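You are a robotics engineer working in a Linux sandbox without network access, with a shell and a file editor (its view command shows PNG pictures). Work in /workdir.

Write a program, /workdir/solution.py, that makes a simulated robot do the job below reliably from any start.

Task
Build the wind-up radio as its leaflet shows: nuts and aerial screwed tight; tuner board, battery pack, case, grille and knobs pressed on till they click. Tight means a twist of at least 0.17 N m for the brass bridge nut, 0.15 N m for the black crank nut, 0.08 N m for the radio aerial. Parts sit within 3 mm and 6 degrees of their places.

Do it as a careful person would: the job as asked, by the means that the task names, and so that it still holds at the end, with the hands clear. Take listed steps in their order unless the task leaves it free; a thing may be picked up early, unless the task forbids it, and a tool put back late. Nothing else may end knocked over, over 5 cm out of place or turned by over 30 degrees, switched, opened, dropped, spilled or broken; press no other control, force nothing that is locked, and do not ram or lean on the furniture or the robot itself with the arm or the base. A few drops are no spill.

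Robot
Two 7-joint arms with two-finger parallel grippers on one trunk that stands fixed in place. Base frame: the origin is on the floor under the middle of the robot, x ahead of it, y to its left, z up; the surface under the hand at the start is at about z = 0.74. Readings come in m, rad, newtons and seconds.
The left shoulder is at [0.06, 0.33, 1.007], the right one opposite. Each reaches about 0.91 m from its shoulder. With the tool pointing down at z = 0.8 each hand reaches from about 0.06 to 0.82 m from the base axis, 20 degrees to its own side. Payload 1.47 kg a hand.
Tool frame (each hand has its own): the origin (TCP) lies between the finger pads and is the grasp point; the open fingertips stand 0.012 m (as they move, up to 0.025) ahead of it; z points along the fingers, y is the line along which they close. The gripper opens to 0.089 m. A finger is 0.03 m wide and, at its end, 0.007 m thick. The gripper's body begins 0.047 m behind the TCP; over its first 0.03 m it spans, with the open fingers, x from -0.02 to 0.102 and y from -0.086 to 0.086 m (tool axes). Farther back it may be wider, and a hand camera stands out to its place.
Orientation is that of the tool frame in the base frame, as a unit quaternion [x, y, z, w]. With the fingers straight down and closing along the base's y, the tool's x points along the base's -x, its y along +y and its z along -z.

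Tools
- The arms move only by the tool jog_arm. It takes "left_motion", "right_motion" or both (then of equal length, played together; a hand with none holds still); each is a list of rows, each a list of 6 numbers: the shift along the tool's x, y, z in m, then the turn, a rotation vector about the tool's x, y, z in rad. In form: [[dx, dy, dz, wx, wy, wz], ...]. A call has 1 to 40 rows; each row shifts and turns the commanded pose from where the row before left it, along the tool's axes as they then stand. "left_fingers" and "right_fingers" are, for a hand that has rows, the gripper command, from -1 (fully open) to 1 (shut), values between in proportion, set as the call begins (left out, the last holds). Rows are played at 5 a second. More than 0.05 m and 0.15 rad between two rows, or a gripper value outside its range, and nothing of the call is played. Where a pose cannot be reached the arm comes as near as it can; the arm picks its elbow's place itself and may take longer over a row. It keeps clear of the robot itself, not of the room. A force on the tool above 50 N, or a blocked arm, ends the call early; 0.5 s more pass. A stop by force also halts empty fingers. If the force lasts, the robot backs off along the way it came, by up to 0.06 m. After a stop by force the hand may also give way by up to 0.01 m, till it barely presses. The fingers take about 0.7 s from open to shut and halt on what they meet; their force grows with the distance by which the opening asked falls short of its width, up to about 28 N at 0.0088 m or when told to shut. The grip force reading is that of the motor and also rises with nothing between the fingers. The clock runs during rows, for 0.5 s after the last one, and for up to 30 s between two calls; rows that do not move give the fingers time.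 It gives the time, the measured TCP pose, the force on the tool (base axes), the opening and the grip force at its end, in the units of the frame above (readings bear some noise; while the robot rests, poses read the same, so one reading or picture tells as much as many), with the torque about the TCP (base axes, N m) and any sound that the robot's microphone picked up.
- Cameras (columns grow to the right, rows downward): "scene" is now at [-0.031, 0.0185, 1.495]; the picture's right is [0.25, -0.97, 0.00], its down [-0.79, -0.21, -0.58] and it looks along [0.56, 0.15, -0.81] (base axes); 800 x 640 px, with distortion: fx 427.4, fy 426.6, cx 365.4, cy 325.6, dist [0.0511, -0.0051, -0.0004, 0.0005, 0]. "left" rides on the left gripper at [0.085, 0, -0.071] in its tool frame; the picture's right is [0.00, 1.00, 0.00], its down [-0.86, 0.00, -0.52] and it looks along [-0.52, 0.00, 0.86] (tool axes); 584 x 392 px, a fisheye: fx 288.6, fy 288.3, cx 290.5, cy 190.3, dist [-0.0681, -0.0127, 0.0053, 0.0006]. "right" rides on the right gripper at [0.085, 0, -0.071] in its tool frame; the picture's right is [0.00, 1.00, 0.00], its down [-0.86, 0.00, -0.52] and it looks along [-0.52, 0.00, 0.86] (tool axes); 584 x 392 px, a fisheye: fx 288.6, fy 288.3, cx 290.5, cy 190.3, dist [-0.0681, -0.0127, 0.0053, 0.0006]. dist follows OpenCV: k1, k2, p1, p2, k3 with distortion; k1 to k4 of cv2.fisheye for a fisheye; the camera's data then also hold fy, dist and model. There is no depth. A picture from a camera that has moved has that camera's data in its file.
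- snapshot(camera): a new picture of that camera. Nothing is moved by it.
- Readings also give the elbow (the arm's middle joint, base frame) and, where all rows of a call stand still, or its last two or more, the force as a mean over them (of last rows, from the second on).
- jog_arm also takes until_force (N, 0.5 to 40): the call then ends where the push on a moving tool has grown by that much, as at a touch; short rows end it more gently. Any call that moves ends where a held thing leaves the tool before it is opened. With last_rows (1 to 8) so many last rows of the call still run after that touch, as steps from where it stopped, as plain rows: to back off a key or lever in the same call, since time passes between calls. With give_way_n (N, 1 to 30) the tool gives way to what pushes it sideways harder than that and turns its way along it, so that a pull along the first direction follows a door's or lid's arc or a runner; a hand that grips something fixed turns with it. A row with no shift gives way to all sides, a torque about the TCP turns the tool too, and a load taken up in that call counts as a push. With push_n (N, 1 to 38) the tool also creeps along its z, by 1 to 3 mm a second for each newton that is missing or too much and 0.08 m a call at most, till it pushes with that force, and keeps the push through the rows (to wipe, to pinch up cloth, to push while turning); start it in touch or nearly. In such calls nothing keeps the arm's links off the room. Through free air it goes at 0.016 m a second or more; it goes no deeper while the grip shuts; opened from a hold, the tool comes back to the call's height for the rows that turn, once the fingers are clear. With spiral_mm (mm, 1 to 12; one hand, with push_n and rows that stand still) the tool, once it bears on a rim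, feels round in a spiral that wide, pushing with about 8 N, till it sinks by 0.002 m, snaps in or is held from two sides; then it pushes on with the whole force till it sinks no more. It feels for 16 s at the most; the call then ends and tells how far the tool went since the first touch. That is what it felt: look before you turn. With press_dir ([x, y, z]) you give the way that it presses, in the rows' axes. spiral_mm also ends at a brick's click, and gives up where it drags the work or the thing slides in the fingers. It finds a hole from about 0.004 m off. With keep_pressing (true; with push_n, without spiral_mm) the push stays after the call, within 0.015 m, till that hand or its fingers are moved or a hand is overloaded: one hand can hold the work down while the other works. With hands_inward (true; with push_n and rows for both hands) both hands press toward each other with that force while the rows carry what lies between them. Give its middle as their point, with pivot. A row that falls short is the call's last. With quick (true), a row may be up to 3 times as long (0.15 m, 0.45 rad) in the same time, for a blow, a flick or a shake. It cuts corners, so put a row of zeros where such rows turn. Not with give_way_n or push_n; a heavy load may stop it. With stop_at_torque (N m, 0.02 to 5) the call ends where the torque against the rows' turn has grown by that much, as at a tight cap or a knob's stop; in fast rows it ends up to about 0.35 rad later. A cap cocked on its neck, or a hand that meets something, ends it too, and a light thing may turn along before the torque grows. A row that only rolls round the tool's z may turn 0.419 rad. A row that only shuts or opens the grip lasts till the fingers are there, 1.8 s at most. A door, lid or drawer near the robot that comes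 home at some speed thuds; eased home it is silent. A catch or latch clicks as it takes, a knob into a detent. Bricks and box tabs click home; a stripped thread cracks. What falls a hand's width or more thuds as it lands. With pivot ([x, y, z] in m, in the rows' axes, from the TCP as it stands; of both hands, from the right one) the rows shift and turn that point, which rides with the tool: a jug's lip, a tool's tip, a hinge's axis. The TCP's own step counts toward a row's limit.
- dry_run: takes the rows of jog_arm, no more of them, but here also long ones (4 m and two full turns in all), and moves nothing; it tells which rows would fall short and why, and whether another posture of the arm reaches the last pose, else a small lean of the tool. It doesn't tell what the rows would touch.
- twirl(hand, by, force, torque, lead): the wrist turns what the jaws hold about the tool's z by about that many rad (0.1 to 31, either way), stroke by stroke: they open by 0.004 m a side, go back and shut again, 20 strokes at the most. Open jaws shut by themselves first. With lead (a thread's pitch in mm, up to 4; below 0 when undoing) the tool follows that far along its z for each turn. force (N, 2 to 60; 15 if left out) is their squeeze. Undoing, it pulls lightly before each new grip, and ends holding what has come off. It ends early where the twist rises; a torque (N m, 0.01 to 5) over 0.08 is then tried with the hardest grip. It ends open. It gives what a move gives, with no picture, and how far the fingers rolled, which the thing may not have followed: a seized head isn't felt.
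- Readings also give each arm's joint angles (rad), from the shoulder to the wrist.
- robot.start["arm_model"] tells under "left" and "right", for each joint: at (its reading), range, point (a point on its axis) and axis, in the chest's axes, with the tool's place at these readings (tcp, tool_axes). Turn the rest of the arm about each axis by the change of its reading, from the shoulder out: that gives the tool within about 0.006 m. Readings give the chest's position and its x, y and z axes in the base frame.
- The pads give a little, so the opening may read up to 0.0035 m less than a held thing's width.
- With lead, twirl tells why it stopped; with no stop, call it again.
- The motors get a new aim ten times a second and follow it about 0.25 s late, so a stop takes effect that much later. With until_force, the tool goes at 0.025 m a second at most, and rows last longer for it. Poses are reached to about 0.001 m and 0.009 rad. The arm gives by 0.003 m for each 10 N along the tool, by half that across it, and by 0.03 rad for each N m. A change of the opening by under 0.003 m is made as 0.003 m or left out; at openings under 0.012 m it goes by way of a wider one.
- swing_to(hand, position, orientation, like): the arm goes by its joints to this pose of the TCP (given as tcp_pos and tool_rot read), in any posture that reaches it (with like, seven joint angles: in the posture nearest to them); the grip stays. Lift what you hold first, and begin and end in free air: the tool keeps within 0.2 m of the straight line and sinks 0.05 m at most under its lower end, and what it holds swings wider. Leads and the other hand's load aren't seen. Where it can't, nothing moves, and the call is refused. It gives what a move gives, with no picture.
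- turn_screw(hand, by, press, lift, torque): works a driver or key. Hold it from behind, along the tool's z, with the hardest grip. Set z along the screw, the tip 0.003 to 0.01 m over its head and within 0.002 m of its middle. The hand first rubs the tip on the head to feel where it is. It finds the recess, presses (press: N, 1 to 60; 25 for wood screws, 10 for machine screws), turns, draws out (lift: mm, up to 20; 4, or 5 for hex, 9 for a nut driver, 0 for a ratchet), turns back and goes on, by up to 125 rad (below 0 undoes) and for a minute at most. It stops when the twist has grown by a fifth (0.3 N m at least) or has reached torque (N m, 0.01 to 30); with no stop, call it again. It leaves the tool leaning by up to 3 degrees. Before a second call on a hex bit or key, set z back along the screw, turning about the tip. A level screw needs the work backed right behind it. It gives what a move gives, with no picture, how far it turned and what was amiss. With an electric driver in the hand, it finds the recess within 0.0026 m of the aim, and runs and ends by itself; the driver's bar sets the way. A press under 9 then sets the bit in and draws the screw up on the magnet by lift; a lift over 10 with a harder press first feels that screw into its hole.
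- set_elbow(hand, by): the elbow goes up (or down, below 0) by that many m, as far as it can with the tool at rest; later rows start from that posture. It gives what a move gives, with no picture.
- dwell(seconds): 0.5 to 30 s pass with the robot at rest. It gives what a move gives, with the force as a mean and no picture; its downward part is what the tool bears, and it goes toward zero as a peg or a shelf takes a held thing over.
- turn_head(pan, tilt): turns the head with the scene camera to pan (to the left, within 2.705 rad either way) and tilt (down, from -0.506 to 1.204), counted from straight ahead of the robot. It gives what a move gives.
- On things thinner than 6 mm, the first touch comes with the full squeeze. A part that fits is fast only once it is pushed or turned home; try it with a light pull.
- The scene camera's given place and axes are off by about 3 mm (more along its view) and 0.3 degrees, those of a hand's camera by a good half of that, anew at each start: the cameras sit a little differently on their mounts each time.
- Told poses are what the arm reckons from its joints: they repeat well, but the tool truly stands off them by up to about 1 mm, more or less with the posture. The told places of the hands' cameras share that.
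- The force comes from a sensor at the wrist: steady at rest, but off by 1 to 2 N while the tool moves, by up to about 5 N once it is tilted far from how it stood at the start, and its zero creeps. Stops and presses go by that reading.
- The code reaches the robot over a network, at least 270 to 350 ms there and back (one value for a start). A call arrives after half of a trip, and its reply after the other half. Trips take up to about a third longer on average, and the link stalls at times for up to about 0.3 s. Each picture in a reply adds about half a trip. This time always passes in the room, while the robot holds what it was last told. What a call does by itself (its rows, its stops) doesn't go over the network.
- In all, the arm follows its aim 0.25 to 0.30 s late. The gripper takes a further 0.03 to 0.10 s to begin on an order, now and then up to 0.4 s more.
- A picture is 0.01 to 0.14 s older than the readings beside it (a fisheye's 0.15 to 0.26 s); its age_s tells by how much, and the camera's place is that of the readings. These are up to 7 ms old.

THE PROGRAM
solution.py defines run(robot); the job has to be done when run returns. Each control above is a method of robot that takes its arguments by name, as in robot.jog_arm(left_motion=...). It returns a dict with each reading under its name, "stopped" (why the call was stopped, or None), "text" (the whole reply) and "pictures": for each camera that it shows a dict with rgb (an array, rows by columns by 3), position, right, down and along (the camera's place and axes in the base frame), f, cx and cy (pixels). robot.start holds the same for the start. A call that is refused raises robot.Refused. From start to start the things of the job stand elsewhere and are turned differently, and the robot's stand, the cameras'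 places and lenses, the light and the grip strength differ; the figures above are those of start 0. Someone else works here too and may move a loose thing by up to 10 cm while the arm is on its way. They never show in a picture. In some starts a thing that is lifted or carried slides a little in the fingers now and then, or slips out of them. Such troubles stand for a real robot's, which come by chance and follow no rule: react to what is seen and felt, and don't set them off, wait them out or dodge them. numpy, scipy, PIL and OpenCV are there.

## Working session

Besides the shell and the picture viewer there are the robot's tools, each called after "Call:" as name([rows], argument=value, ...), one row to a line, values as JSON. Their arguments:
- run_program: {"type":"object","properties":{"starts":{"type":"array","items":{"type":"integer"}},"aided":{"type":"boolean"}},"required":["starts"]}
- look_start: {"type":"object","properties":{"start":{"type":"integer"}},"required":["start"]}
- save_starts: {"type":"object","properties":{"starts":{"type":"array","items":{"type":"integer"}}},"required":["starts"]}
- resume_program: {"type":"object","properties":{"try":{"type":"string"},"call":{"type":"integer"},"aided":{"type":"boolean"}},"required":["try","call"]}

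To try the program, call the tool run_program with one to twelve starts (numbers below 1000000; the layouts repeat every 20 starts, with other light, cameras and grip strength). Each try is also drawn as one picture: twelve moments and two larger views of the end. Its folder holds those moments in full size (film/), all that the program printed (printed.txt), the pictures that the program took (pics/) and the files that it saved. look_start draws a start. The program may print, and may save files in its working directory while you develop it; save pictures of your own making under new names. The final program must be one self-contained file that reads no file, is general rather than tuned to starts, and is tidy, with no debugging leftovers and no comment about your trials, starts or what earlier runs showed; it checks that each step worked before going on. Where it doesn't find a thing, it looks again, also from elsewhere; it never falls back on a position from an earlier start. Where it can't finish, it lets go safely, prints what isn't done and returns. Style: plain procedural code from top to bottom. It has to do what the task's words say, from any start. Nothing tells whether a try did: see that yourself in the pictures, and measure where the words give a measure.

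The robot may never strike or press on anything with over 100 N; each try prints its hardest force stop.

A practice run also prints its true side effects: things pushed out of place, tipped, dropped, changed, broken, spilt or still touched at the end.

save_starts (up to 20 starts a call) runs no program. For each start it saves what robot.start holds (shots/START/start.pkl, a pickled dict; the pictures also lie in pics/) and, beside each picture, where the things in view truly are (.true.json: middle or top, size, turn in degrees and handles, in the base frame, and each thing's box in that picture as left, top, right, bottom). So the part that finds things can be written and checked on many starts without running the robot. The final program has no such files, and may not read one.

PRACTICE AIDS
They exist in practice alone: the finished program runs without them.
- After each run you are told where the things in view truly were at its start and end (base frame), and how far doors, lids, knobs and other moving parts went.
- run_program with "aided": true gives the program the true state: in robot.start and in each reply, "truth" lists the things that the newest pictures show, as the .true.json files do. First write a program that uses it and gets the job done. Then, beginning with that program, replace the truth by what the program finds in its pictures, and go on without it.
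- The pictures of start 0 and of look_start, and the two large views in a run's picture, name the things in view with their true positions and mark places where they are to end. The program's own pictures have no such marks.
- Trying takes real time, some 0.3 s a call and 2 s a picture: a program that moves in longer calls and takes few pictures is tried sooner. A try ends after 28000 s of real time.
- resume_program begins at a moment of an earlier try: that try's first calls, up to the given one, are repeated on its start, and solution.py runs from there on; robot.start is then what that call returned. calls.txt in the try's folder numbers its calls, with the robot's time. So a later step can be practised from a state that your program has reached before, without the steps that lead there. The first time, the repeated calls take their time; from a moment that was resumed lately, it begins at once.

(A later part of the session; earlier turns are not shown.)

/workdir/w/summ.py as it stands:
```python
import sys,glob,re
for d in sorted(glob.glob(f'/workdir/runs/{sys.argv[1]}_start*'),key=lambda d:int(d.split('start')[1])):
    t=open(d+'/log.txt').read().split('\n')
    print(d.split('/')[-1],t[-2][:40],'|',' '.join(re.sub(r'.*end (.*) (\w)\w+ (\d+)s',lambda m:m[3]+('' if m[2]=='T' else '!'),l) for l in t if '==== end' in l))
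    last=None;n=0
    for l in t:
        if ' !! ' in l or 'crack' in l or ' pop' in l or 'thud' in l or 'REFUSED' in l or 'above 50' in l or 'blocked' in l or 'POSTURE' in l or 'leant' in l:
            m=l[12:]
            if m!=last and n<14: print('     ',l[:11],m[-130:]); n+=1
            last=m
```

Call:
run_program(starts=[61,66,71,73,74,75,78,79,80,87,96,124])

```text
start 61: the program ran to its end; ended at 1841 s after 1047 calls; force stops 0; side effects: none; picture: runs/026_start61/film.png
truly, at the start (base frame, m): radio chassis middle [0.52, 0.05, 0.796], turned -90.0 degrees; spring drum middle [0.683, -0.384, 0.78], turned -126.0 degrees; cream gear middle [0.65, 0.015, 0.757], turned -48.0 degrees; red gear middle [0.658, -0.204, 0.753], turned -84.0 degrees; small dynamo middle [0.67, -0.089, 0.756], turned -49.0 degrees; white spacer middle [0.569, -0.183, 0.771], turned -22.0 degrees; white spacer middle [0.493, -0.387, 0.771], turned 156.0 degrees; blue gear bridge middle [0.481, -0.267, 0.769], turned -86.0 degrees; small loudspeaker middle [0.358, -0.326, 0.764], turned 5.0 degrees; yellow crank middle [0.386, -0.001, 0.755], turned -100.0 degrees; brass bridge nut middle [0.338, -0.242, 0.747], turned 74.0 degrees; brass bridge nut middle [0.454, -0.111, 0.747], turned 24.0 degrees; tuner board middle [0.38, 0.174, 0.749], turned -116.0 degrees; green battery pack middle [0.301, 0.175, 0.747], turned 83.0 degrees; teal radio case middle [0.465, 0.309, 0.779], turned 1.0 degrees; speaker grille middle [0.408, 0.462, 0.747], turned 133.0 degrees
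truly, at the end (base frame, m): radio chassis middle [0.519, 0.049, 0.796], turned -91.0 degrees; spring drum middle [0.554, 0.099, 0.792], turned -152.0 degrees; yellow crank middle [0.554, 0.077, 0.847], turned -93.0 degrees; teal radio case middle [0.519, 0.049, 0.791], turned -91.0 degrees; speaker grille middle [0.485, 0.118, 0.822], turned 126.0 degrees; black crank nut middle [0.554, 0.099, 0.849], turned 168.0 degrees; radio aerial middle [0.563, -0.049, 0.869], turned -92.0 degrees; orange radio knob middle [0.488, 0.053, 0.824], turned -103.0 degrees; orange radio knob middle [0.487, 0.007, 0.824], turned 57.0 degrees
undone [] 6 2

start 66: the program ran to its end; ended at 2089 s after 1155 calls; force stops 0; side effects: none; picture: runs/026_start66/film.png
truly, at the start (base frame, m): radio chassis middle [0.513, 0.057, 0.796], turned 38.0 degrees; spring drum middle [0.581, -0.211, 0.794], turned 76.0 degrees; cream gear middle [0.332, -0.264, 0.757], turned -4.0 degrees; red gear middle [0.39, -0.139, 0.755], turned -86.0 degrees; small dynamo middle [0.387, -0.298, 0.756], turned -139.0 degrees; white spacer middle [0.32, -0.186, 0.757], turned -54.0 degrees; white spacer middle [0.269, -0.078, 0.757], turned -144.0 degrees; blue gear bridge middle [0.442, -0.226, 0.769], turned -90.0 degrees; small loudspeaker middle [0.58, -0.46, 0.764], turned 110.0 degrees; yellow crank middle [0.303, 0.25, 0.755], turned 11.0 degrees; brass bridge nut middle [0.365, -0.153, 0.747], turned -93.0 degrees; brass bridge nut middle [0.339, -0.088, 0.747], turned -22.0 degrees; tuner board middle [0.313, 0.099, 0.771], turned -95.0 degrees; green battery pack middle [0.306, -0.024, 0.747], turned 80.0 degrees; teal radio case middle [0.544, 0.324, 0.779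], turned 3.0 degrees; speaker grille middle [0.323, 0.476, 0.747], turned 71.0 degrees
truly, at the end (base frame, m): radio chassis middle [0.513, 0.057, 0.796], turned 38.0 degrees; spring drum middle [0.452, 0.055, 0.792], turned 77.0 degrees; yellow crank middle [0.47, 0.069, 0.847], turned 38.0 degrees; teal radio case middle [0.513, 0.057, 0.791], turned 38.0 degrees; speaker grille middle [0.481, -0.012, 0.822], turned 94.0 degrees; black crank nut middle [0.452, 0.055, 0.849], turned 58.0 degrees; radio aerial middle [0.564, 0.153, 0.869], turned -68.0 degrees; orange radio knob middle [0.566, 0.059, 0.824], turned 62.0 degrees; orange radio knob middle [0.53, 0.031, 0.824], turned 63.0 degrees
undone [] 9 1

start 71: the program ran to its end; ended at 879 s after 450 calls; force stops 0; side effects: none; picture: runs/026_start71/film.png
truly, at the start (base frame, m): radio chassis middle [0.49, 0.067, 0.796], turned 151.0 degrees; spring drum middle [0.309, -0.269, 0.78], turned -104.0 degrees; cream gear middle [0.394, -0.231, 0.757], turned -88.0 degrees; red gear middle [0.305, -0.089, 0.757], turned -65.0 degrees; small dynamo middle [0.643, -0.196, 0.754], turned -90.0 degrees; white spacer middle [0.65, -0.252, 0.757], turned -30.0 degrees; white spacer middle [0.51, -0.414, 0.757], turned -51.0 degrees; blue gear bridge middle [0.459, -0.201, 0.769], turned -91.0 degrees; small loudspeaker middle [0.631, -0.427, 0.764], turned -59.0 degrees; yellow crank middle [0.283, -0.172, 0.755], turned 98.0 degrees; brass bridge nut middle [0.301, -0.341, 0.747], turned 12.0 degrees; brass bridge nut middle [0.373, -0.239, 0.747], turned -109.0 degrees; tuner board middle [0.247, 0.024, 0.749], turned -3.0 degrees; green battery pack middle [0.301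, 0.289, 0.747], turned -19.0 degrees; teal radio case middle [0.54, 0.475, 0.779], turned -111.0 degrees; speaker grille middle [0.379, 0.515, 0.747], turned -1.0 degrees
truly, at the end (base frame, m): radio chassis middle [0.49, 0.067, 0.796], turned 151.0 degrees; spring drum middle [0.516, 0.012, 0.792], turned -115.0 degrees; cream gear middle [0.486, 0.029, 0.769], turned 45.0 degrees; red gear middle [0.459, 0.044, 0.769], turned -16.0 degrees; small dynamo middle [0.437, 0.056, 0.768], turned -143.0 degrees; white spacer middle [0.553, -0.008, 0.769], turned -7.0 degrees; white spacer middle [0.408, 0.073, 0.769], turned -22.0 degrees; blue gear bridge middle [0.474, 0.089, 0.767], turned 150.0 degrees; small loudspeaker middle [0.631, -0.427, 0.764], turned -59.0 degrees; yellow crank middle [0.283, -0.172, 0.755], turned 98.0 degrees; brass bridge nut middle [0.301, -0.341, 0.747], turned 12.0 degrees; brass bridge nut middle [0.373, -0.239, 0.747], turned -109.0 degrees; tuner board middle [0.247, 0.024, 0.749], turned -3.0 degrees; green battery pack middle [0.301, 0.289, 0.747], turned -19.0 degrees; teal radio case middle [0.54, 0.475, 0.779], turned -111.0 degrees; speaker grille middle [0.379, 0.515, 0.747], turned -1.0 degrees
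undone ['bridge', 'brass nut'] 16 1

start 73: the program ran to its end; ended at 1971 s after 1067 calls; force stops 0; side effects: none; picture: runs/026_start73/film.png
truly, at the start (base frame, m): radio chassis middle [0.576, 0.117, 0.796], turned -58.0 degrees; spring drum middle [0.357, -0.249, 0.78], turned -43.0 degrees; cream gear middle [0.511, -0.391, 0.757], turned -105.0 degrees; red gear middle [0.59, -0.088, 0.77], turned -173.0 degrees; small dynamo middle [0.456, -0.325, 0.756], turned 28.0 degrees; white spacer middle [0.343, -0.155, 0.757], turned -40.0 degrees; white spacer middle [0.585, -0.235, 0.771], turned -83.0 degrees; blue gear bridge middle [0.492, -0.176, 0.769], turned -90.0 degrees; small loudspeaker middle [0.547, -0.3, 0.768], turned -90.0 degrees; yellow crank middle [0.384, -0.103, 0.755], turned 151.0 degrees; brass bridge nut middle [0.391, 0.044, 0.747], turned 167.0 degrees; brass bridge nut middle [0.64, -0.405, 0.747], turned -169.0 degrees; tuner board middle [0.288, 0.125, 0.745], turned -79.0 degrees; green battery pack middle [0.404, 0.23, 0.747], turned 67.0 degrees; teal radio case middle [0.592, 0.411, 0.779], turned 178.0 degrees; speaker grille middle [0.385, 0.565, 0.747], turned -157.0 degrees
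truly, at the end (base frame, m): radio chassis middle [0.574, 0.116, 0.796], turned -58.0 degrees; spring drum middle [0.577, 0.177, 0.792], turned 9.0 degrees; yellow crank middle [0.589, 0.157, 0.847], turned -60.0 degrees; teal radio case middle [0.574, 0.116, 0.791], turned -58.0 degrees; speaker grille middle [0.508, 0.155, 0.822], turned -161.0 degrees; black crank nut middle [0.577, 0.176, 0.849], turned 19.0 degrees; radio aerial middle [0.664, 0.056, 0.869], turned -70.0 degrees; orange radio knob middle [0.57, 0.063, 0.824], turned -7.0 degrees; orange radio knob middle [0.546, 0.102, 0.824], turned 70.0 degrees
undone [] 6 2

start 74: the program ran to its end; ended at 1462 s after 792 calls; force stops 0; side effects: none; picture: runs/026_start74/film.png
truly, at the start (base frame, m): radio chassis middle [0.518, 0.129, 0.796], turned -89.0 degrees; spring drum middle [0.699, -0.126, 0.78], turned 38.0 degrees; cream gear middle [0.489, -0.307, 0.757], turned 161.0 degrees; red gear middle [0.422, -0.198, 0.757], turned -116.0 degrees; small dynamo middle [0.365, -0.135, 0.756], turned -154.0 degrees; white spacer middle [0.658, 0.035, 0.757], turned -118.0 degrees; white spacer middle [0.373, -0.088, 0.757], turned 143.0 degrees; blue gear bridge middle [0.489, -0.117, 0.769], turned -89.0 degrees; small loudspeaker middle [0.359, -0.287, 0.764], turned 110.0 degrees; yellow crank middle [0.545, 0.308, 0.755], turned -11.0 degrees; brass bridge nut middle [0.331, 0.002, 0.747], turned 177.0 degrees; brass bridge nut middle [0.339, -0.166, 0.747], turned 64.0 degrees; tuner board middle [0.371, 0.243, 0.749], turned 43.0 degrees; green battery pack middle [0.347, 0.057, 0.747], turned 142.0 degrees; teal radio case middle [0.541, 0.496, 0.779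], turned 65.0 degrees; speaker grille middle [0.372, 0.397, 0.747], turned -79.0 degrees
truly, at the end (base frame, m): radio chassis middle [0.517, 0.13, 0.796], turned -89.0 degrees; spring drum middle [0.551, 0.18, 0.792], turned 76.0 degrees; yellow crank middle [0.552, 0.158, 0.847], turned -92.0 degrees; teal radio case middle [0.517, 0.13, 0.791], turned -89.0 degrees; speaker grille middle [0.482, 0.197, 0.822], turned -78.0 degrees; black crank nut middle [0.552, 0.18, 0.849], turned 4.0 degrees; radio aerial middle [0.563, 0.032, 0.869], turned -82.0 degrees; orange radio knob middle [0.486, 0.132, 0.824], turned -156.0 degrees; orange radio knob middle [0.487, 0.086, 0.824], turned 40.0 degrees
undone [] 0 0

start 75: the program ran to its end; ended at 1636 s after 814 calls; force stops 0; side effects: none; picture: runs/026_start75/film.png
truly, at the start (base frame, m): radio chassis middle [0.517, 0.141, 0.796], turned -91.0 degrees; spring drum middle [0.663, -0.316, 0.78], turned -126.0 degrees; cream gear middle [0.367, -0.145, 0.756], turned 53.0 degrees; red gear middle [0.369, -0.056, 0.757], turned 92.0 degrees; small dynamo middle [0.639, 0.074, 0.756], turned 103.0 degrees; white spacer middle [0.445, -0.053, 0.757], turned -123.0 degrees; white spacer middle [0.689, 0.065, 0.757], turned -177.0 degrees; blue gear bridge middle [0.492, -0.126, 0.769], turned -90.0 degrees; small loudspeaker middle [0.532, -0.328, 0.764], turned 22.0 degrees; yellow crank middle [0.384, -0.228, 0.755], turned -137.0 degrees; brass bridge nut middle [0.737, -0.071, 0.747], turned 114.0 degrees; brass bridge nut middle [0.652, 0.017, 0.747], turned 35.0 degrees; tuner board middle [0.354, 0.164, 0.749], turned 2.0 degrees; green battery pack middle [0.385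, 0.004, 0.747], turned -154.0 degrees; teal radio case middle [0.584, 0.474, 0.779], turned -99.0 degrees; speaker grille middle [0.378, 0.421, 0.747], turned 137.0 degrees
truly, at the end (base frame, m): radio chassis middle [0.517, 0.141, 0.796], turned -91.0 degrees; spring drum middle [0.553, 0.19, 0.792], turned -61.0 degrees; cream gear middle [0.367, -0.145, 0.756], turned 53.0 degrees; red gear middle [0.369, -0.056, 0.757], turned 92.0 degrees; small dynamo middle [0.551, 0.099, 0.768], turned 11.0 degrees; white spacer middle [0.445, -0.053, 0.757], turned -123.0 degrees; white spacer middle [0.689, 0.065, 0.757], turned -177.0 degrees; blue gear bridge middle [0.492, -0.126, 0.769], turned -90.0 degrees; small loudspeaker middle [0.532, -0.328, 0.764], turned 22.0 degrees; yellow crank middle [0.384, -0.228, 0.755], turned -137.0 degrees; brass bridge nut middle [0.737, -0.071, 0.747], turned 114.0 degrees; brass bridge nut middle [0.652, 0.017, 0.747], turned 35.0 degrees; tuner board middle [0.354, 0.164, 0.749], turned 2.0 degrees; green battery pack middle [0.385, 0.004, 0.747], turned -154.0 degrees; teal radio case middle [0.584, 0.474, 0.779], turned -99.0 degrees; speaker grille middle [0.378, 0.421, 0.747], turned 137.0 degrees
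undone ['cream gear', 'red gear'] 1 0

start 78: the program ran to its end; ended at 2097 s after 1131 calls; force stops 0; side effects: none; picture: runs/026_start78/film.png
truly, at the start (base frame, m): radio chassis middle [0.52, 0.05, 0.796], turned -90.0 degrees; spring drum middle [0.684, -0.25, 0.787], turned 34.0 degrees; cream gear middle [0.641, -0.031, 0.757], turned 124.0 degrees; red gear middle [0.396, -0.045, 0.757], turned -147.0 degrees; small dynamo middle [0.325, -0.167, 0.756], turned -100.0 degrees; white spacer middle [0.697, -0.346, 0.757], turned 11.0 degrees; white spacer middle [0.599, -0.378, 0.757], turned 125.0 degrees; blue gear bridge middle [0.5, -0.199, 0.769], turned -92.0 degrees; small loudspeaker middle [0.418, -0.284, 0.764], turned 6.0 degrees; yellow crank middle [0.377, 0.198, 0.755], turned -143.0 degrees; brass bridge nut middle [0.302, -0.182, 0.747], turned -58.0 degrees; brass bridge nut middle [0.412, -0.187, 0.747], turned 68.0 degrees; tuner board middle [0.53, 0.277, 0.749], turned 72.0 degrees; green battery pack middle [0.348, 0.078, 0.747], turned -42.0 degrees; teal radio case middle [0.724, 0.338, 0.779], turned -171.0 degrees; speaker grille middle [0.513, 0.508, 0.747], turned -81.0 degrees
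truly, at the end (base frame, m): radio chassis middle [0.52, 0.05, 0.796], turned -90.0 degrees; spring drum middle [0.555, 0.1, 0.792], turned 63.0 degrees; yellow crank middle [0.555, 0.077, 0.847], turned -92.0 degrees; teal radio case middle [0.52, 0.05, 0.791], turned -91.0 degrees; speaker grille middle [0.485, 0.118, 0.822], turned -82.0 degrees; black crank nut middle [0.555, 0.099, 0.849], turned -35.0 degrees; radio aerial middle [0.564, -0.049, 0.869], turned -97.0 degrees; orange radio knob middle [0.489, 0.007, 0.824], turned -43.0 degrees; orange radio knob middle [0.489, 0.053, 0.824], turned -128.0 degrees
undone [] 9 4

start 79: the program ran to its end; ended at 2166 s after 1127 calls; force stops 0; side effects: none; picture: runs/026_start79/film.png
truly, at the start (base frame, m): radio chassis middle [0.57, 0.15, 0.796], turned -90.0 degrees; spring drum middle [0.695, 0.175, 0.78], turned -154.0 degrees; cream gear middle [0.676, -0.322, 0.757], turned 179.0 degrees; red gear middle [0.458, -0.112, 0.757], turned 124.0 degrees; small dynamo middle [0.638, -0.177, 0.77], turned 150.0 degrees; white spacer middle [0.713, 0.093, 0.757], turned 18.0 degrees; white spacer middle [0.46, 0.146, 0.757], turned -10.0 degrees; blue gear bridge middle [0.542, -0.126, 0.769], turned -90.0 degrees; small loudspeaker middle [0.374, -0.152, 0.764], turned -39.0 degrees; yellow crank middle [0.424, -0.037, 0.755], turned 155.0 degrees; brass bridge nut middle [0.775, -0.106, 0.747], turned -42.0 degrees; brass bridge nut middle [0.449, 0.021, 0.747], turned -71.0 degrees; tuner board middle [0.402, 0.265, 0.749], turned 104.0 degrees; green battery pack middle [0.528, 0.424, 0.747], turned 62.0 degrees; teal radio case middle [0.686, 0.476, 0.779], turned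 -79.0 degrees; speaker grille middle [0.407, 0.479, 0.747], turned -103.0 degrees
truly, at the end (base frame, m): radio chassis middle [0.569, 0.151, 0.796], turned -90.0 degrees; spring drum middle [0.604, 0.201, 0.792], turned -152.0 degrees; yellow crank middle [0.603, 0.178, 0.847], turned -92.0 degrees; teal radio case middle [0.569, 0.151, 0.791], turned -90.0 degrees; speaker grille middle [0.534, 0.219, 0.822], turned -121.0 degrees; black crank nut middle [0.604, 0.201, 0.849], turned 4.0 degrees; radio aerial middle [0.613, 0.052, 0.869], turned -113.0 degrees; orange radio knob middle [0.537, 0.154, 0.824], turned -159.0 degrees; orange radio knob middle [0.538, 0.108, 0.824], turned 34.0 degrees
undone [] 4 0

start 80: the program ran to its end; ended at 1885 s after 1038 calls; force stops 0; side effects: none; picture: runs/026_start80/film.png
truly, at the start (base frame, m): radio chassis middle [0.462, 0.219, 0.796], turned -180.0 degrees; spring drum middle [0.7, -0.037, 0.78], turned 18.0 degrees; cream gear middle [0.571, -0.083, 0.771], turned -51.0 degrees; red gear middle [0.354, 0.005, 0.757], turned -114.0 degrees; small dynamo middle [0.509, -0.235, 0.754], turned -30.0 degrees; white spacer middle [0.343, 0.087, 0.757], turned -56.0 degrees; white spacer middle [0.313, 0.223, 0.757], turned 104.0 degrees; blue gear bridge middle [0.492, -0.026, 0.769], turned -90.0 degrees; small loudspeaker middle [0.585, -0.257, 0.764], turned 93.0 degrees; yellow crank middle [0.299, 0.294, 0.755], turned 99.0 degrees; brass bridge nut middle [0.326, 0.098, 0.747], turned -147.0 degrees; brass bridge nut middle [0.635, 0.171, 0.747], turned -55.0 degrees; tuner board middle [0.626, 0.379, 0.749], turned -77.0 degrees; green battery pack middle [0.4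, 0.518, 0.747], turned -66.0 degrees; teal radio case middle [0.621, 0.628, 0.779], turned 51.0 degrees; speaker grille middle [0.298, 0.52, 0.747], turned -63.0 degrees
truly, at the end (base frame, m): radio chassis middle [0.46, 0.219, 0.796], turned 180.0 degrees; spring drum middle [0.51, 0.184, 0.792], turned 33.0 degrees; yellow crank middle [0.488, 0.184, 0.847], turned 178.0 degrees; teal radio case middle [0.46, 0.219, 0.791], turned 180.0 degrees; speaker grille middle [0.528, 0.254, 0.822], turned -37.0 degrees; black crank nut middle [0.51, 0.184, 0.849], turned -161.0 degrees; radio aerial middle [0.362, 0.175, 0.869], turned -101.0 degrees; orange radio knob middle [0.417, 0.25, 0.824], turned 130.0 degrees; orange radio knob middle [0.463, 0.25, 0.824], turned -22.0 degrees
undone [] 5 2

start 87: the program ran to its end; ended at 2058 s after 1138 calls; force stops 0; side effects: none; picture: runs/026_start87/film.png
truly, at the start (base frame, m): radio chassis middle [0.489, 0.265, 0.796], turned -95.0 degrees; spring drum middle [0.385, 0.079, 0.78], turned -170.0 degrees; cream gear middle [0.557, -0.24, 0.757], turned 76.0 degrees; red gear middle [0.617, 0.15, 0.757], turned -18.0 degrees; small dynamo middle [0.506, -0.173, 0.77], turned -47.0 degrees; white spacer middle [0.602, 0.248, 0.757], turned -87.0 degrees; white spacer middle [0.506, -0.095, 0.771], turned -175.0 degrees; blue gear bridge middle [0.461, -0.056, 0.769], turned -95.0 degrees; small loudspeaker middle [0.35, -0.168, 0.764], turned 26.0 degrees; yellow crank middle [0.342, -0.032, 0.755], turned -143.0 degrees; brass bridge nut middle [0.253, 0.1, 0.747], turned -30.0 degrees; brass bridge nut middle [0.361, 0.337, 0.747], turned 56.0 degrees; tuner board middle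 [0.272, 0.23, 0.749], turned -142.0 degrees; green battery pack middle [0.58, 0.091, 0.747], turned 174.0 degrees; teal radio case middle [0.623, 0.59, 0.779], turned -76.0 degrees; speaker grille middle [0.321, 0.583, 0.747], turned -7.0 degrees
truly, at the end (base frame, m): radio chassis middle [0.489, 0.265, 0.796], turned -95.0 degrees; spring drum middle [0.528, 0.312, 0.792], turned -157.0 degrees; yellow crank middle [0.525, 0.29, 0.847], turned -98.0 degrees; teal radio case middle [0.489, 0.265, 0.791], turned -95.0 degrees; speaker grille middle [0.46, 0.336, 0.822], turned -16.0 degrees; black crank nut middle [0.528, 0.312, 0.849], turned -100.0 degrees; radio aerial middle [0.524, 0.164, 0.869], turned -61.0 degrees; orange radio knob middle [0.458, 0.271, 0.824], turned 25.0 degrees; orange radio knob middle [0.454, 0.225, 0.824], turned -41.0 degrees
undone [] 4 1

start 96: the program ran to its end; ended at 1934 s after 1088 calls; force stops 0; side effects: none; picture: runs/026_start96/film.png
truly, at the start (base frame, m): radio chassis middle [0.581, 0.272, 0.796], turned 104.0 degrees; spring drum middle [0.336, 0.032, 0.78], turned 5.0 degrees; cream gear middle [0.543, -0.126, 0.771], turned 14.0 degrees; red gear middle [0.505, 0.109, 0.756], turned 94.0 degrees; small dynamo middle [0.676, 0.08, 0.756], turned -73.0 degrees; white spacer middle [0.393, -0.126, 0.757], turned 123.0 degrees; white spacer middle [0.552, -0.251, 0.757], turned 37.0 degrees; blue gear bridge middle [0.492, -0.026, 0.769], turned -90.0 degrees; small loudspeaker middle [0.812, -0.085, 0.764], turned 34.0 degrees; yellow crank middle [0.347, 0.116, 0.755], turned -139.0 degrees; brass bridge nut middle [0.434, 0.321, 0.747], turned 111.0 degrees; brass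 bridge nut middle [0.439, -0.077, 0.747], turned 60.0 degrees; tuner board middle [0.405, 0.221, 0.749], turned 119.0 degrees; green battery pack middle [0.424, 0.103, 0.747], turned -112.0 degrees; teal radio case middle [0.581, 0.556, 0.779], turned -86.0 degrees; speaker grille middle [0.406, 0.437, 0.747], turned 124.0 degrees
truly, at the end (base frame, m): radio chassis middle [0.581, 0.271, 0.796], turned 103.0 degrees; spring drum middle [0.558, 0.215, 0.792], turned 9.0 degrees; yellow crank middle [0.553, 0.236, 0.847], turned 103.0 degrees; teal radio case middle [0.581, 0.271, 0.791], turned 103.0 degrees; speaker grille middle [0.631, 0.213, 0.822], turned 110.0 degrees; black crank nut middle [0.558, 0.215, 0.849], turned -121.0 degrees; radio aerial middle [0.514, 0.356, 0.869], turned -79.0 degrees; orange radio knob middle [0.601, 0.32, 0.824], turned 21.0 degrees; orange radio knob middle [0.612, 0.276, 0.824], turned -144.0 degrees
undone [] 5 2

start 124: the program ran to its end; ended at 2748 s after 1382 calls; force stops 0; side effects: none; picture: runs/026_start124/film.png
truly, at the start (base frame, m): radio chassis middle [0.629, 0.166, 0.796], turned 178.0 degrees; spring drum middle [0.473, -0.105, 0.78], turned 129.0 degrees; cream gear middle [0.46, -0.324, 0.757], turned 108.0 degrees; red gear middle [0.645, -0.021, 0.757], turned 109.0 degrees; small dynamo middle [0.457, -0.017, 0.756], turned 5.0 degrees; white spacer middle [0.673, -0.073, 0.747], turned 168.0 degrees; white spacer middle [0.717, -0.081, 0.757], turned -80.0 degrees; blue gear bridge middle [0.566, -0.198, 0.769], turned -90.0 degrees; small loudspeaker middle [0.568, -0.016, 0.764], turned -69.0 degrees; yellow crank middle [0.463, 0.053, 0.755], turned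 90.0 degrees; brass bridge nut middle [0.762, 0.039, 0.747], turned -14.0 degrees; brass bridge nut middle [0.451, -0.231, 0.747], turned -162.0 degrees; tuner board middle [0.352, 0.14, 0.745], turned 85.0 degrees; green battery pack middle [0.382, -0.094, 0.747], turned -162.0 degrees; teal radio case middle [0.617, 0.454, 0.779], turned -179.0 degrees; speaker grille middle [0.39, 0.329, 0.747], turned 104.0 degrees
truly, at the end (base frame, m): radio chassis middle [0.629, 0.166, 0.796], turned 178.0 degrees; spring drum middle [0.677, 0.13, 0.792], turned 149.0 degrees; cream gear middle [0.643, 0.131, 0.769], turned 69.0 degrees; red gear middle [0.613, 0.132, 0.769], turned 87.0 degrees; small dynamo middle [0.586, 0.132, 0.768], turned -138.0 degrees; white spacer middle [0.72, 0.128, 0.769], turned 179.0 degrees; white spacer middle [0.553, 0.134, 0.769], turned -78.0 degrees; blue gear bridge middle [0.637, 0.131, 0.79], turned 178.0 degrees; small loudspeaker middle [0.571, -0.013, 0.764], turned -70.0 degrees; yellow crank middle [0.463, 0.053, 0.755], turned 90.0 degrees; brass bridge nut middle [0.719, 0.128, 0.8], turned -33.0 degrees; brass bridge nut middle [0.554, 0.133, 0.8], turned 130.0 degrees; tuner board middle [0.352, 0.14, 0.745], turned 85.0 degrees; green battery pack middle [0.536, 0.204, 0.777], turned 178.0 degrees; teal radio case middle [0.617, 0.454, 0.779], turned -179.0 degrees; speaker grille middle [0.39, 0.329, 0.747], turned 104.0 degrees
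undone ['tuner', 'speaker'] 9 1
```

```bash
cd /workdir/w; python3 summ.py 026 | cut -c1-220 | head -80; wc -l src/*.py
```

```text
026_start61 1047 1841.2 cpu 197 rss 371 | 131 116 42 89 44 32 34 172 185 104 142 37 37 37 230 32 39 139 141
        36   89.7 !! dynamo: the dynamo isn't where it was
       112  210.1 !! drum: the drum slipped out of the fingers
       421  734.9 !! brass nut: the brass nut slipped out of the fingers
       726 1265.8 POSTURE right [ 0.99  0.09 -0.01  2.02  0.    1.02 -1.3 ] [ 0.83  0.09  0.16  2.02 -0.02  1.02 -1.28]
       738 1280.8 !! knob: the knob slipped out of the fingers
026_start66 1155 2089.1 cpu 214 rss 397 | 43 39 371 46 35 46 38 200 127 64 48 163 37 50 174 37 35 154 270
       113  222.4 !! cream gear: the cream gear slipped out of the fingers
       249  464.6 REFUSED swing_to it found no way there; nothing moved
       253  464.6 !! cream gear: the hand found no way
       356  649.6 POSTURE left [ 1.11 -0.01 -0.01  2.14 -0.    1.    0.4 ] [ 0.85 -0.01  0.25  2.14  0.    1.    0.4 ]
       653 1186.2 Tz 0.0 w0.0 heard: thud | stopped in row 16 (right hand): the held thing left the tool; the commanded pose is now the measured one
       653 1186.2 !! speaker: the speaker slipped out of the fingers
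       766 1384.7 REFUSED swing_to it found no way there; nothing moved
       786 1416.1 !! knob: the hand found no way
       802 1450.6 REFUSED swing_to it found no way there; nothing moved
       808 1458.5 !! knob: the hand found no way
       809 1458.5 REFUSED swing_to it found no way there; nothing moved
       813 1458.5 !! knob: the hand found no way
       832 1488.0 REFUSED swing_to it found no way there; nothing moved
       838 1492.0 !! knob: the hand found no way
026_start71  450  879.1 cpu 191 rss 390 | 186 42 38 47 61 41 308!
        67  154.3 POSTURE left [-0.4  -0.11  0.05  1.75  0.05  1.54  0.34] [-0.25 -0.11 -0.09  1.76  0.04  1.54  0.35]
       131  270.3 !! dynamo: the dynamo isn't where it was
       285  529.5 POSTURE right [-0.19 -0.01  0.    2.14  0.    1.    1.1 ] [ 0.02 -0.   -0.2   2.14  0.    1.    1.1 ]
       320  586.6  . jog_arm right motion=1 fingers=0.234 [464.7  72.3 900.4] F [0.0, -0.3, 0.1] Tz 0.02 w33.5 heard: thud
       321  587.9 !! bridge: the bridge slipped out of the fingers
       332  605.0 !! bridge: no way was found to take the bridge
026_start73 1067 1971.1 cpu 205 rss 403 | 45 48 49 55 64 87 32 309 138 302 174 40 40 40 48 54 34 157 139
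       182  357.9 POSTURE left [0.04 0.09 0.14 2.11 0.25 0.79 2.11] [ 0.2   0.09 -0.02  2.11  0.28  0.8   2.09]
       200  386.3 !! spacer: the spacer isn't where it was
       215  412.9 POSTURE right [ 0.92  0.09 -0.79  2.16  0.24  0.7   2.59] [ 0.76  0.08 -0.62  2.16  0.21  0.69  2.61]
       270  504.8 !! brass nut: the brass nut isn't where it was
       283  526.0 POSTURE left [ 1.01  0.01 -0.15  2.15 -0.27  1.08 -1.1 ] [ 0.66  0.    0.2   2.16 -0.26  1.08 -1.1 ]
       292  540.0 POSTURE left [ 0.72 -0.08 -0.27  2.26  0.27  0.99  1.34] [ 0.53 -0.07 -0.08  2.26  0.29  1.    1.33]
       314  575.0 POSTURE left [ 0.94 -0.01 -0.26  2.21 -0.31  0.87 -1.75] [ 0.39 -0.    0.29  2.2  -0.31  0.87 -1.75]
       442  807.3 POSTURE left [ 0.59  0.06 -0.03  2.07  0.    1.02 -1.99] [ 0.43  0.06  0.14  2.07 -0.01  1.01 -1.98]
       529  980.3 POSTURE left [ 1.77 -0.1  -0.87  2.34 -0.81  1.47  2.44] [ 1.62 -0.09 -0.73  2.34 -0.8   1.46  2.43]
       541  998.5 !! battery: the battery slipped out of the fingers
       725 1338.6 !! tuner: the tuner slipped out of the fingers
       735 1356.8 POSTURE left [ 0.72  0.05 -0.22  2.15 -0.28  0.83 -1.94] [ 0.53  0.05 -0.02  2.15 -0.29  0.83 -1.93]
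026_start74  792 1462.2 cpu 157 rss 369 | 66 46 45 44 41 43 38 175 146 77 142 39 42 38 34 45 42 152 146
       393  724.0 POSTURE left [ 0.76  0.04  0.04  2.09 -0.06  1.26 -0.22] [ 0.6   0.04  0.21  2.09 -0.07  1.26 -0.21]
026_start75  814 1635.9 cpu 399 rss 431 | 41 46 1235!
        44  110.1 POSTURE right [-0.56 -0.03  0.44  2.23  0.32  0.86  1.77] [-0.21 -0.03  0.09  2.24  0.3   0.86  1.78]
       312  610.7 POSTURE left [-1.7  -0.59  0.39  2.45 -1.42 -0.22  0.78] [-1.69 -0.6   0.39  2.49 -1.25 -0.22  0.61]
       490  974.3 POSTURE right [-0.08  0.03  0.95  2.22 -0.17  0.67 -2.69] [ 0.23  0.02  0.63  2.22 -0.15  0.68 -2.7 ]
       719 1436.8 POSTURE left [-1.68  0.    1.44  2.27  0.19  0.4  -0.4 ] [-1.53  0.    1.29  2.27  0.18  0.4  -0.39]
       808 1627.8 POSTURE right [-0.03  0.03  0.06  2.09  0.    1.27  0.02] [-0.2   0.04  0.23  2.09 -0.    1.27  0.03]
       812 1631.3 !! cream gear: the cream gear wasn't found
026_start78 1131 2097.3 cpu 229 rss 426 | 67 104 211 47 48 255 38 192 152 70 220 43 39 34 33 40 84 149 211
       130  252.6 !! cream gear: the cream gear slipped out of the fingers
       160  303.9 !! cream gear: the fingers didn't close on the cream gear as they should
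       308  559.1 !! spacer: the spacer slipped out of the fingers
       344  623.7 POSTURE left [-0.35 -0.05  0.53  2.27 -0.19  0.39  0.35] [-0.19 -0.04  0.38  2.26 -0.22  0.41  0.38]
       733 1367.8 POSTURE left [-0.32  0.    0.17  2.18  0.56  1.11  1.12] [-0.07  0.01 -0.07  2.18  0.56  1.12  1.12]
       878 1615.9 POSTURE left [-0.38  0.09  0.    2.04 -0.    1.   -2.2 ] [-0.23  0.1  -0.15  2.04  0.02  1.01 -2.22]
       914 1674.5 !! crank: the crank slipped out of the fingers
      1038 1905.9 !! black nut: the black nut slipped out of the fingers
026_start79 1127 2165.4 cpu 268 rss 411 | 90 43 48 62 45 38 34 227 165 98 663 38 70 69 39 33 33 165 145
       232  437.0 Tz -0.01 w0.0 heard: thud | stopped in row 8 (left hand): the held thing left the tool; the commanded pose is now the measured one
       232  437.0 !! brass nut: the brass nut slipped out of the fingers
       241  453.0 POSTURE left [-0.38  0.01  0.74  2.23 -0.15  0.67 -2.67] [-0.03  0.    0.39  2.24 -0.14  0.67 -2.68]
       604 1146.7 !! tuner: the tuner didn't go onto its place
       636 1207.6 !! tuner: the tuner slipped out of the fingers
       671 1278.4 POSTURE left [-0.52 -0.04  0.62  2.22 -0.08  0.42  0.17] [-0.24 -0.03  0.35  2.22 -0.11  0.42  0.19]
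       839 1623.5 !! case: the case slipped out of the fingers
       884 1700.2 POSTURE left [-0.69  0.02  0.17  2.18  0.29  0.83  1.91] [-0.17  0.03 -0.35  2.18  0.31  0.83  1.9 ]
026_start80 1038 1885.3 cpu 211 rss 434 | 210 76 37 35 69 41 41 178 134 76 147 139 47 44 49 81 52 146 138
        84  183.5 POSTURE right [0.05 0.   0.11 2.13 0.16 1.02 1.45] [ 0.31  0.   -0.16  2.13  0.16  1.02  1.45]
       190  363.9 !! drum: the drum isn't where it was
       551  990.4 POSTURE left [-0.27 -0.01 -0.16  2.14 -0.11  1.24 -0.38] [-0.08 -0.   -0.36  2.14 -0.11  1.24 -0.38]
       627 1135.5 POSTURE left [-0.54 -0.05  0.34  2.16  0.24  0.86  2.27] [-0.35 -0.05  0.16  2.16  0.22  0.85  2.29]
       673 1213.0 !! speaker: the speaker slipped out of the fingers
       836 1496.2 !! grille: the grille slipped out of the fingers
       870 1550.6 REFUSED swing_to it found no way there; nothing moved
       994 1789.1 POSTURE left [ 0.18 -0.01  0.13  1.94  0.    1.21  0.04] [ 0.34 -0.01 -0.02  1.94 -0.    1.21  0.05]
026_start87 1138 2057.5 cpu 232 rss 386 | 45 211 45 39 45 39 34 350 134 157 264 38 35 46 63 54 34 161 149
        36   93.3 POSTURE right [ 1.52 -0.04 -0.41  2.22 -0.32  1.   -1.32] [ 1.25 -0.04 -0.13  2.22 -0.3   1.   -1.34]
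        87  181.1 !! drum: the drum slipped out of the fingers
   124 src/a_models.py
   164 src/b_geom.py
   116 src/c_fit.py
   377 src/d_find.py
   361 src/e_arm.py
   274 src/f_plan.py
   206 src/g_look.py
   440 src/h_work.py
   117 src/i_run.py
  2179 total
```

```bash
cd /workdir/w; cat src/i_run.py; cat hooks.py devrun.py exp_drop.py exp_full.py
```

```text
# ---------------------------------------------------------------------------------------------------- the job

PATIENCE = 1500


def new_job(robot):
    return SimpleNamespace(robot=robot, reading=dict(robot.start), arm_model=robot.start["arm_model"], things=[], held=None,
                           chassis=None, clicked=False, wall=-0.45, offsets={hand: np.zeros(3) for hand in HANDS}, busy="left",
                           failures=[], leniency=0.0, random=np.random.default_rng(0))


def seated(job, step):
    return next((thing for thing in job.things if thing.step is step), None)


def is_done(job, step):
    return bool(seated(job, step) and seated(job, step).fast)


def tidy_up(job):
    """After trouble: lays a load down, and finds the radio again if it may have moved."""
    if job.held:
        put_back(job)
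    if not job.chassis.sure:
        find_radio(job)


def fetch(job, step):
    """Takes a part for this step, laying it down afresh till it is held as it goes in."""
    for _ in range(4):
        thing = find(job, step.kind)
        way = plan(job, thing, step)
        job.failures.append((way.hand, way.pose @ way.grip))
        take(job, thing, way)
        if way.laying is None:
            return thing
        lay_down(job, way.laying)
        job.failures = []
    raise Trouble(f"the {step.kind} still lies badly")


def work_on(job, step):
    """Takes a step of the leaflet from wherever it stands to its end."""
    thing = seated(job, step)
    in_fingers = thing is None
    if in_fingers:
        thing = fetch(job, step)
        put_in(job, step)
    elif not job.clicked:
        look_round(job, middle(thing.kind, thing.pose), 0.13 + RADII[thing.kind], 1)
        thing.hand = job.busy
        inspect(job, thing)
    if step.finish == "press":
        press(job, thing, in_fingers)
    elif step.finish == "screw":
        screw(job, thing, in_fingers)
    else:
        if in_fingers:
            withdraw(job, thing)
            inspect(job, thing)
        thing.fast = True


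def carry_out(job, step):
    """Tries a step till it is done. Tells whether it is."""
    job.failures, job.leniency, job.clicked, begun = [], 0.0, False, job.reading["t"]
    for attempt in range(14):
        try:
            tidy_up(job)
            doubtful = [thing for thing in loose(job) if thing.kind == step.kind and not thing.sure and not credible(thing, 0.7)]
            if doubtful and attempt % 4 == 3:
                look_elsewhere(job, doubtful[0])
            work_on(job, step)
        except (Trouble, job.robot.Refused) as trouble:
            print(f"{step.kind}: {trouble}")
        if is_done(job, step) or job.reading["t"] > begun + PATIENCE:
            break
    return is_done(job, step)


def take_stock(job):
    """Finds the things on the table. Tells whether the chassis is among them."""
    for attempt in range(3):
        try:
            views = survey(job, attempt)
            find_furnishings(job, views)
            find_parts(job, views, job.open_ground)
            return True
        except (Trouble, job.robot.Refused) as trouble:
            print(trouble)
    return False


def leave(job):
    """Puts down what is still held, and takes the hands away from the table."""
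    for _ in range(3):
        try:
            if job.held:
                put_back(job)
            for hand in sorted(HANDS, key=lambda hand: hand != job.busy):
                park(job, hand)
            return
        except (Trouble, job.robot.Refused) as trouble:
            print(trouble)


def run(robot):
    job = new_job(robot)
    if take_stock(job):
        for step in STEPS:
            if not carry_out(job, step):
                break
    leave(job)
    undone = [step.kind for step in STEPS if not is_done(job, step)]
    print("Not done: " + ", ".join(undone) if undone else "The radio is built.")
def _plan(c,r,job,t,st,*a):
    if isinstance(r,Trouble): return log('plan failed',brief(t))
    h,G,P,L=r.hand,r.grip,r.pose,r.laying; log('plan',brief(t),h,'cost %.1f'%r.cost,'RESCUE'*(r.gap<GAP),gdesc(G,r.width),'pick',lean(P@G),*(['put',lean(L@G),'tilt%.0f'%np.degrees(tilt(L)),L[:2,3]] if L is not None else []),'%.0fs'%(time.process_time()-c))
wrap('plan',lambda *a:time.process_time(),_plan)
def _conf(c,r,job,t,vs,*a):
    log('refit',brief(t),((middle(t.kind,t.pose)-middle(t.kind,c))*1e3).round(1))
    for i,v in enumerate(vs): keep(v,('seat' if t.step else 'pick')+str(i),kind=t.kind,before=c,after=t.pose)
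wrap('refit',lambda job,t,*a:t.pose,_conf)
def _load(c,r,job,v): t=job.held; log('load',t.kind,'%.2f'%t.share,t.scores,((carry(t.in_hand,MIDDLES[t.kind])-carry(c,MIDDLES[t.kind]))*1e3).round(1),np.degrees(rotvec(t.in_hand@inverse(c))).round(1)); v.load=(t.kind,c,t.in_hand)
wrap('sight_load',lambda job,v:job.held.in_hand,_load)
def _radio(c,r,job,v,*a): log('radio','%.2f'%job.chassis.share,diff(c,r) if not isinstance(r,Trouble) else r); keep(v,'radio',solids=assembly(job),before=c,after=r,load=getattr(v,'load',None))
wrap('sight_radio',lambda job,v,*a:job.chassis.pose,_radio)
def _rec(c,r,job,views,*a):
    log('recognised',*[brief(t)+';' for t in job.things[c:]],'missing',missing(job))
    for i,v in enumerate(views): keep(v,f'look{i}',things=[(t.kind,t.pose) for t in job.things],new=c)
wrap('recognise',lambda job,*a:len(job.things),_rec)
wrap('examine',lambda job,p,r,*a:log('examine',p,r,*a))
wrap('height_over',None,lambda c,r,*a:log('height %.1f'%(r*1e3)))
def _co(job,st): i=[s is st for s in STEPS].index(True); dump(job,f's{i}'); log('====',i,st.kind); return D.t
wrap('carry_out',_co,lambda c,r,job,st:log('==== end',st.kind,r,'%.0fs'%(D.t-c)))
wrap('find_radio',lambda job:log('find_radio'))
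wrap('tighten',lambda job,t,*a:log('tighten'),lambda c,r,*a:log('tighten ->',r))
_print=print
def print(*a,**k):
    if k: return _print(*a,**k)
    _print('%4d %6.1f !!'%(D.n,D.t),*a,flush=True); D.troubles.append('%d %s'%(D.n,a[0]))
D.troubles=[]
wrap('best_arc',None,lambda c,r,*a:log('arc',*([r[0],round(np.degrees(r[2]))] if not isinstance(r,Trouble) else [r])))
wrap('find_contacts',None,lambda c,r,*a:log('contacts',r))
wrap('look_elsewhere',lambda *a:log('look_elsewhere'))
import os
os.environ['OMP_NUM_THREADS']=os.environ['OPENBLAS_NUM_THREADS']='1'
import sys,traceback
exec(compile(open('/workdir/w/lib.py').read(),'lib','exec'))
cv2.setNumThreads(1)
REAL=sys.stdout
D=SimpleNamespace(n=0,t=0,views=0,job=None,cpu=0,last=None)
def log(*a): print('%4d %6.1f'%(D.n,D.t),*a,flush=True)
def say(*a): log('##',*a); print(*a,file=REAL,flush=True)
class Proxy:
    def __init__(s,r): s.r=r; s.start=r.start; s.Refused=r.Refused
    def __getattr__(s,name):
        def call(**k):
            try: r=getattr(s.r,name)(**k)
            except s.r.Refused as e: D.n+=1; log('REFUSED',name,e); raise
            if name=='dry_run':
                D.n+=1
                if 'short' in r['text']: log(' . dry_run',r['text'][:200].replace('\n',' '))
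                return r
            D.n+=1; D.t=r.get('t',D.t); D.last=r
            h=k.get('hand') or ('left' if 'left_motion' in k else 'right' if 'right_motion' in k else None)
            ex=[l for l in r['text'].split('\n') if l.strip() and not l.startswith(('left_','right_','t:','chest','head pan')) and 'joints allow' not in l and not l.startswith(('hardest press','stops so far'))]
            ex=[l.replace("the force on the tool changed by as much as was asked; the commanded pose now lies on the row's line, as far along as the tool got",'touch') for l in ex]
            if name=='swing_to':
                dev=np.abs(np.array(r[h+'_joint angles'])-k['like']).max()
                if dev>.15: log('POSTURE',h,np.round(k['like'],2),np.round(r[h+'_joint angles'],2))
            if name not in('snapshot','dwell'):
                a={x:(len(y) if 'motion' in x else np.round(y,3)) for x,y in k.items() if x not in('hand','position','orientation','like')}
                log(' .',name,h,' '.join(f'{x.replace(h+"_","") if h else x}={y}' for x,y in a.items()),*([(np.array(r[h+'_tcp_pos'])*1e3).round(1),'F',r[h+'_force'],'Tz',r[h+'_ft_torque'][2],'w%.1f'%(r[h+'_grip_width']*1e3)] if h else []),' | '.join(ex)[:400])
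            return r
        return call
def dump(job,name):
    pickle.dump((D.n,{k:v for k,v in vars(job).items() if k not in('robot',)}|{'reading':{k:v for k,v in job.reading.items() if k!='pictures'}}),open(name+'.pkl','wb')); log('saved',name)
def restore(robot,path):
    n,d=pickle.load(open(path,'rb')); job=SimpleNamespace(**d); job.robot=robot; D.n=n; job.failures=[]; job.leniency=0
    for t in job.things:
        if t.step: t.step=next(s for s in STEPS if s.kind==t.step.kind and np.allclose(s.place[:2,3],t.step.place[:2,3],atol=.002))
    return job
def wrap(name,before=None,after=None):
    f=globals()[name]
    def g(*a,**k):
        c=before(*a,**k) if before else None
        try: r=f(*a,**k)
        except Trouble as e:
            if after: after(c,e,*a,**k)
            raise
        if after: after(c,r,*a,**k)
        return r
    globals()[name]=g
def keep(view,tag,**info):
    D.views+=1; v={k:x for k,x in vars(view).items() if k in('axes','tool','eye','dist','focus','centre','width','screens')}; v['rgb']=(view.rgb*255).round().astype(np.uint8)
    os.makedirs('v',exist_ok=True); pickle.dump((v,info),open(f'v/{D.n:04d}_{tag}.pkl','wb'))
def brief(t): return '%s%s tilt%.0f c%.1f s%.2f%s'%(t.kind,(middle(t.kind,t.pose)*1e3).round(),np.degrees(tilt(t.pose)),t.colour,t.share,'' if t.sure else '?')
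def diff(a,b): e=inverse(a)@b; return '%s %s'%((e[:3,3]*1e3).round(1),np.degrees(rotvec(e)).round(1))
def lean(T): return round(np.degrees(np.arctan2(T[2,0],-T[2,2])))
def gdesc(P,w):
    tip=carry(P,[0,0,tip_reach(w)])*1e3
    return 'w%.0f th%.0f tip%s'%(w*1e3,np.degrees(np.arctan2(P[2,0],-P[2,2])),tip.round())
exec(compile(open('/workdir/w/hooks.py').read(),'hooks','exec'))
def run(robot):
    sys.stdout=open('log.txt','w')
    try:
        exec(compile(open('/workdir/w/exp.py').read(),'exp','exec'),globals()); experiment(Proxy(robot))
    except BaseException: say(traceback.format_exc()[-900:])
    finally: import resource; log('cpu %.0f rss %d'%(time.process_time(),resource.getrusage(0).ru_maxrss//1024)); sys.stdout=REAL
PATIENCE=900
D.rng=np.random.default_rng(int(os.getcwd().split('start')[1])+1000); D.dropped=set()
def _drop(job,st):
    i=[s is st for s in STEPS].index(True); t=job.held
    if i in D.dropped or st.kind=='case': return
    D.dropped.add(i)
    if D.rng.random()>DROP: return
    tools=seats(job,st)@inverse(t.in_hand); n,h=best_tool(job,tools,[t.hand],t.width,st.entry+.025); g=terrain(job)
    for _ in range(30):
        G=shifted(tools[n],np.r_[D.rng.uniform(-.06,.06,2),st.entry+.025])
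        while headroom(job,h,[G],g)<.012 and G[2,3]<1.1: G=raised(G,.01)
        if on_radio(job,SimpleNamespace(kind=t.kind,pose=G@t.in_hand)) and postures(job,h,G[None],g)[1][0]<3: break
    travel(job,h,G); log('DROP',t.kind,carry(inverse(job.chassis.pose)@G@t.in_hand,MIDDLES[t.kind])*1e3//1); D.troubles.append('DROP')
    set_fingers(job,h,t.width+.008); set_fingers(job,h,0)
    if job.held: job.held=None; t.pose=G@t.in_hand; t.sure=False; withdraw(job,t); raise Trouble('dropped')
wrap('put_in',_drop)
DROP=.12
def experiment(robot):
    job=new_job(robot)
    if take_stock(job):
        for step in STEPS:
            if not carry_out(job,step): break
    dump(job,'end'); leave(job)
    say('undone',[s.kind for s in STEPS if not is_done(job,s)][:2],len(D.troubles),D.troubles.count('DROP'))
def experiment(robot):
    job=new_job(robot)
    if take_stock(job):
        for step in STEPS:
            if not carry_out(job,step): break
    dump(job,'end'); leave(job)
    say('undone',[s.kind for s in STEPS if not is_done(job,s)],'troubles',D.troubles[:12])
```

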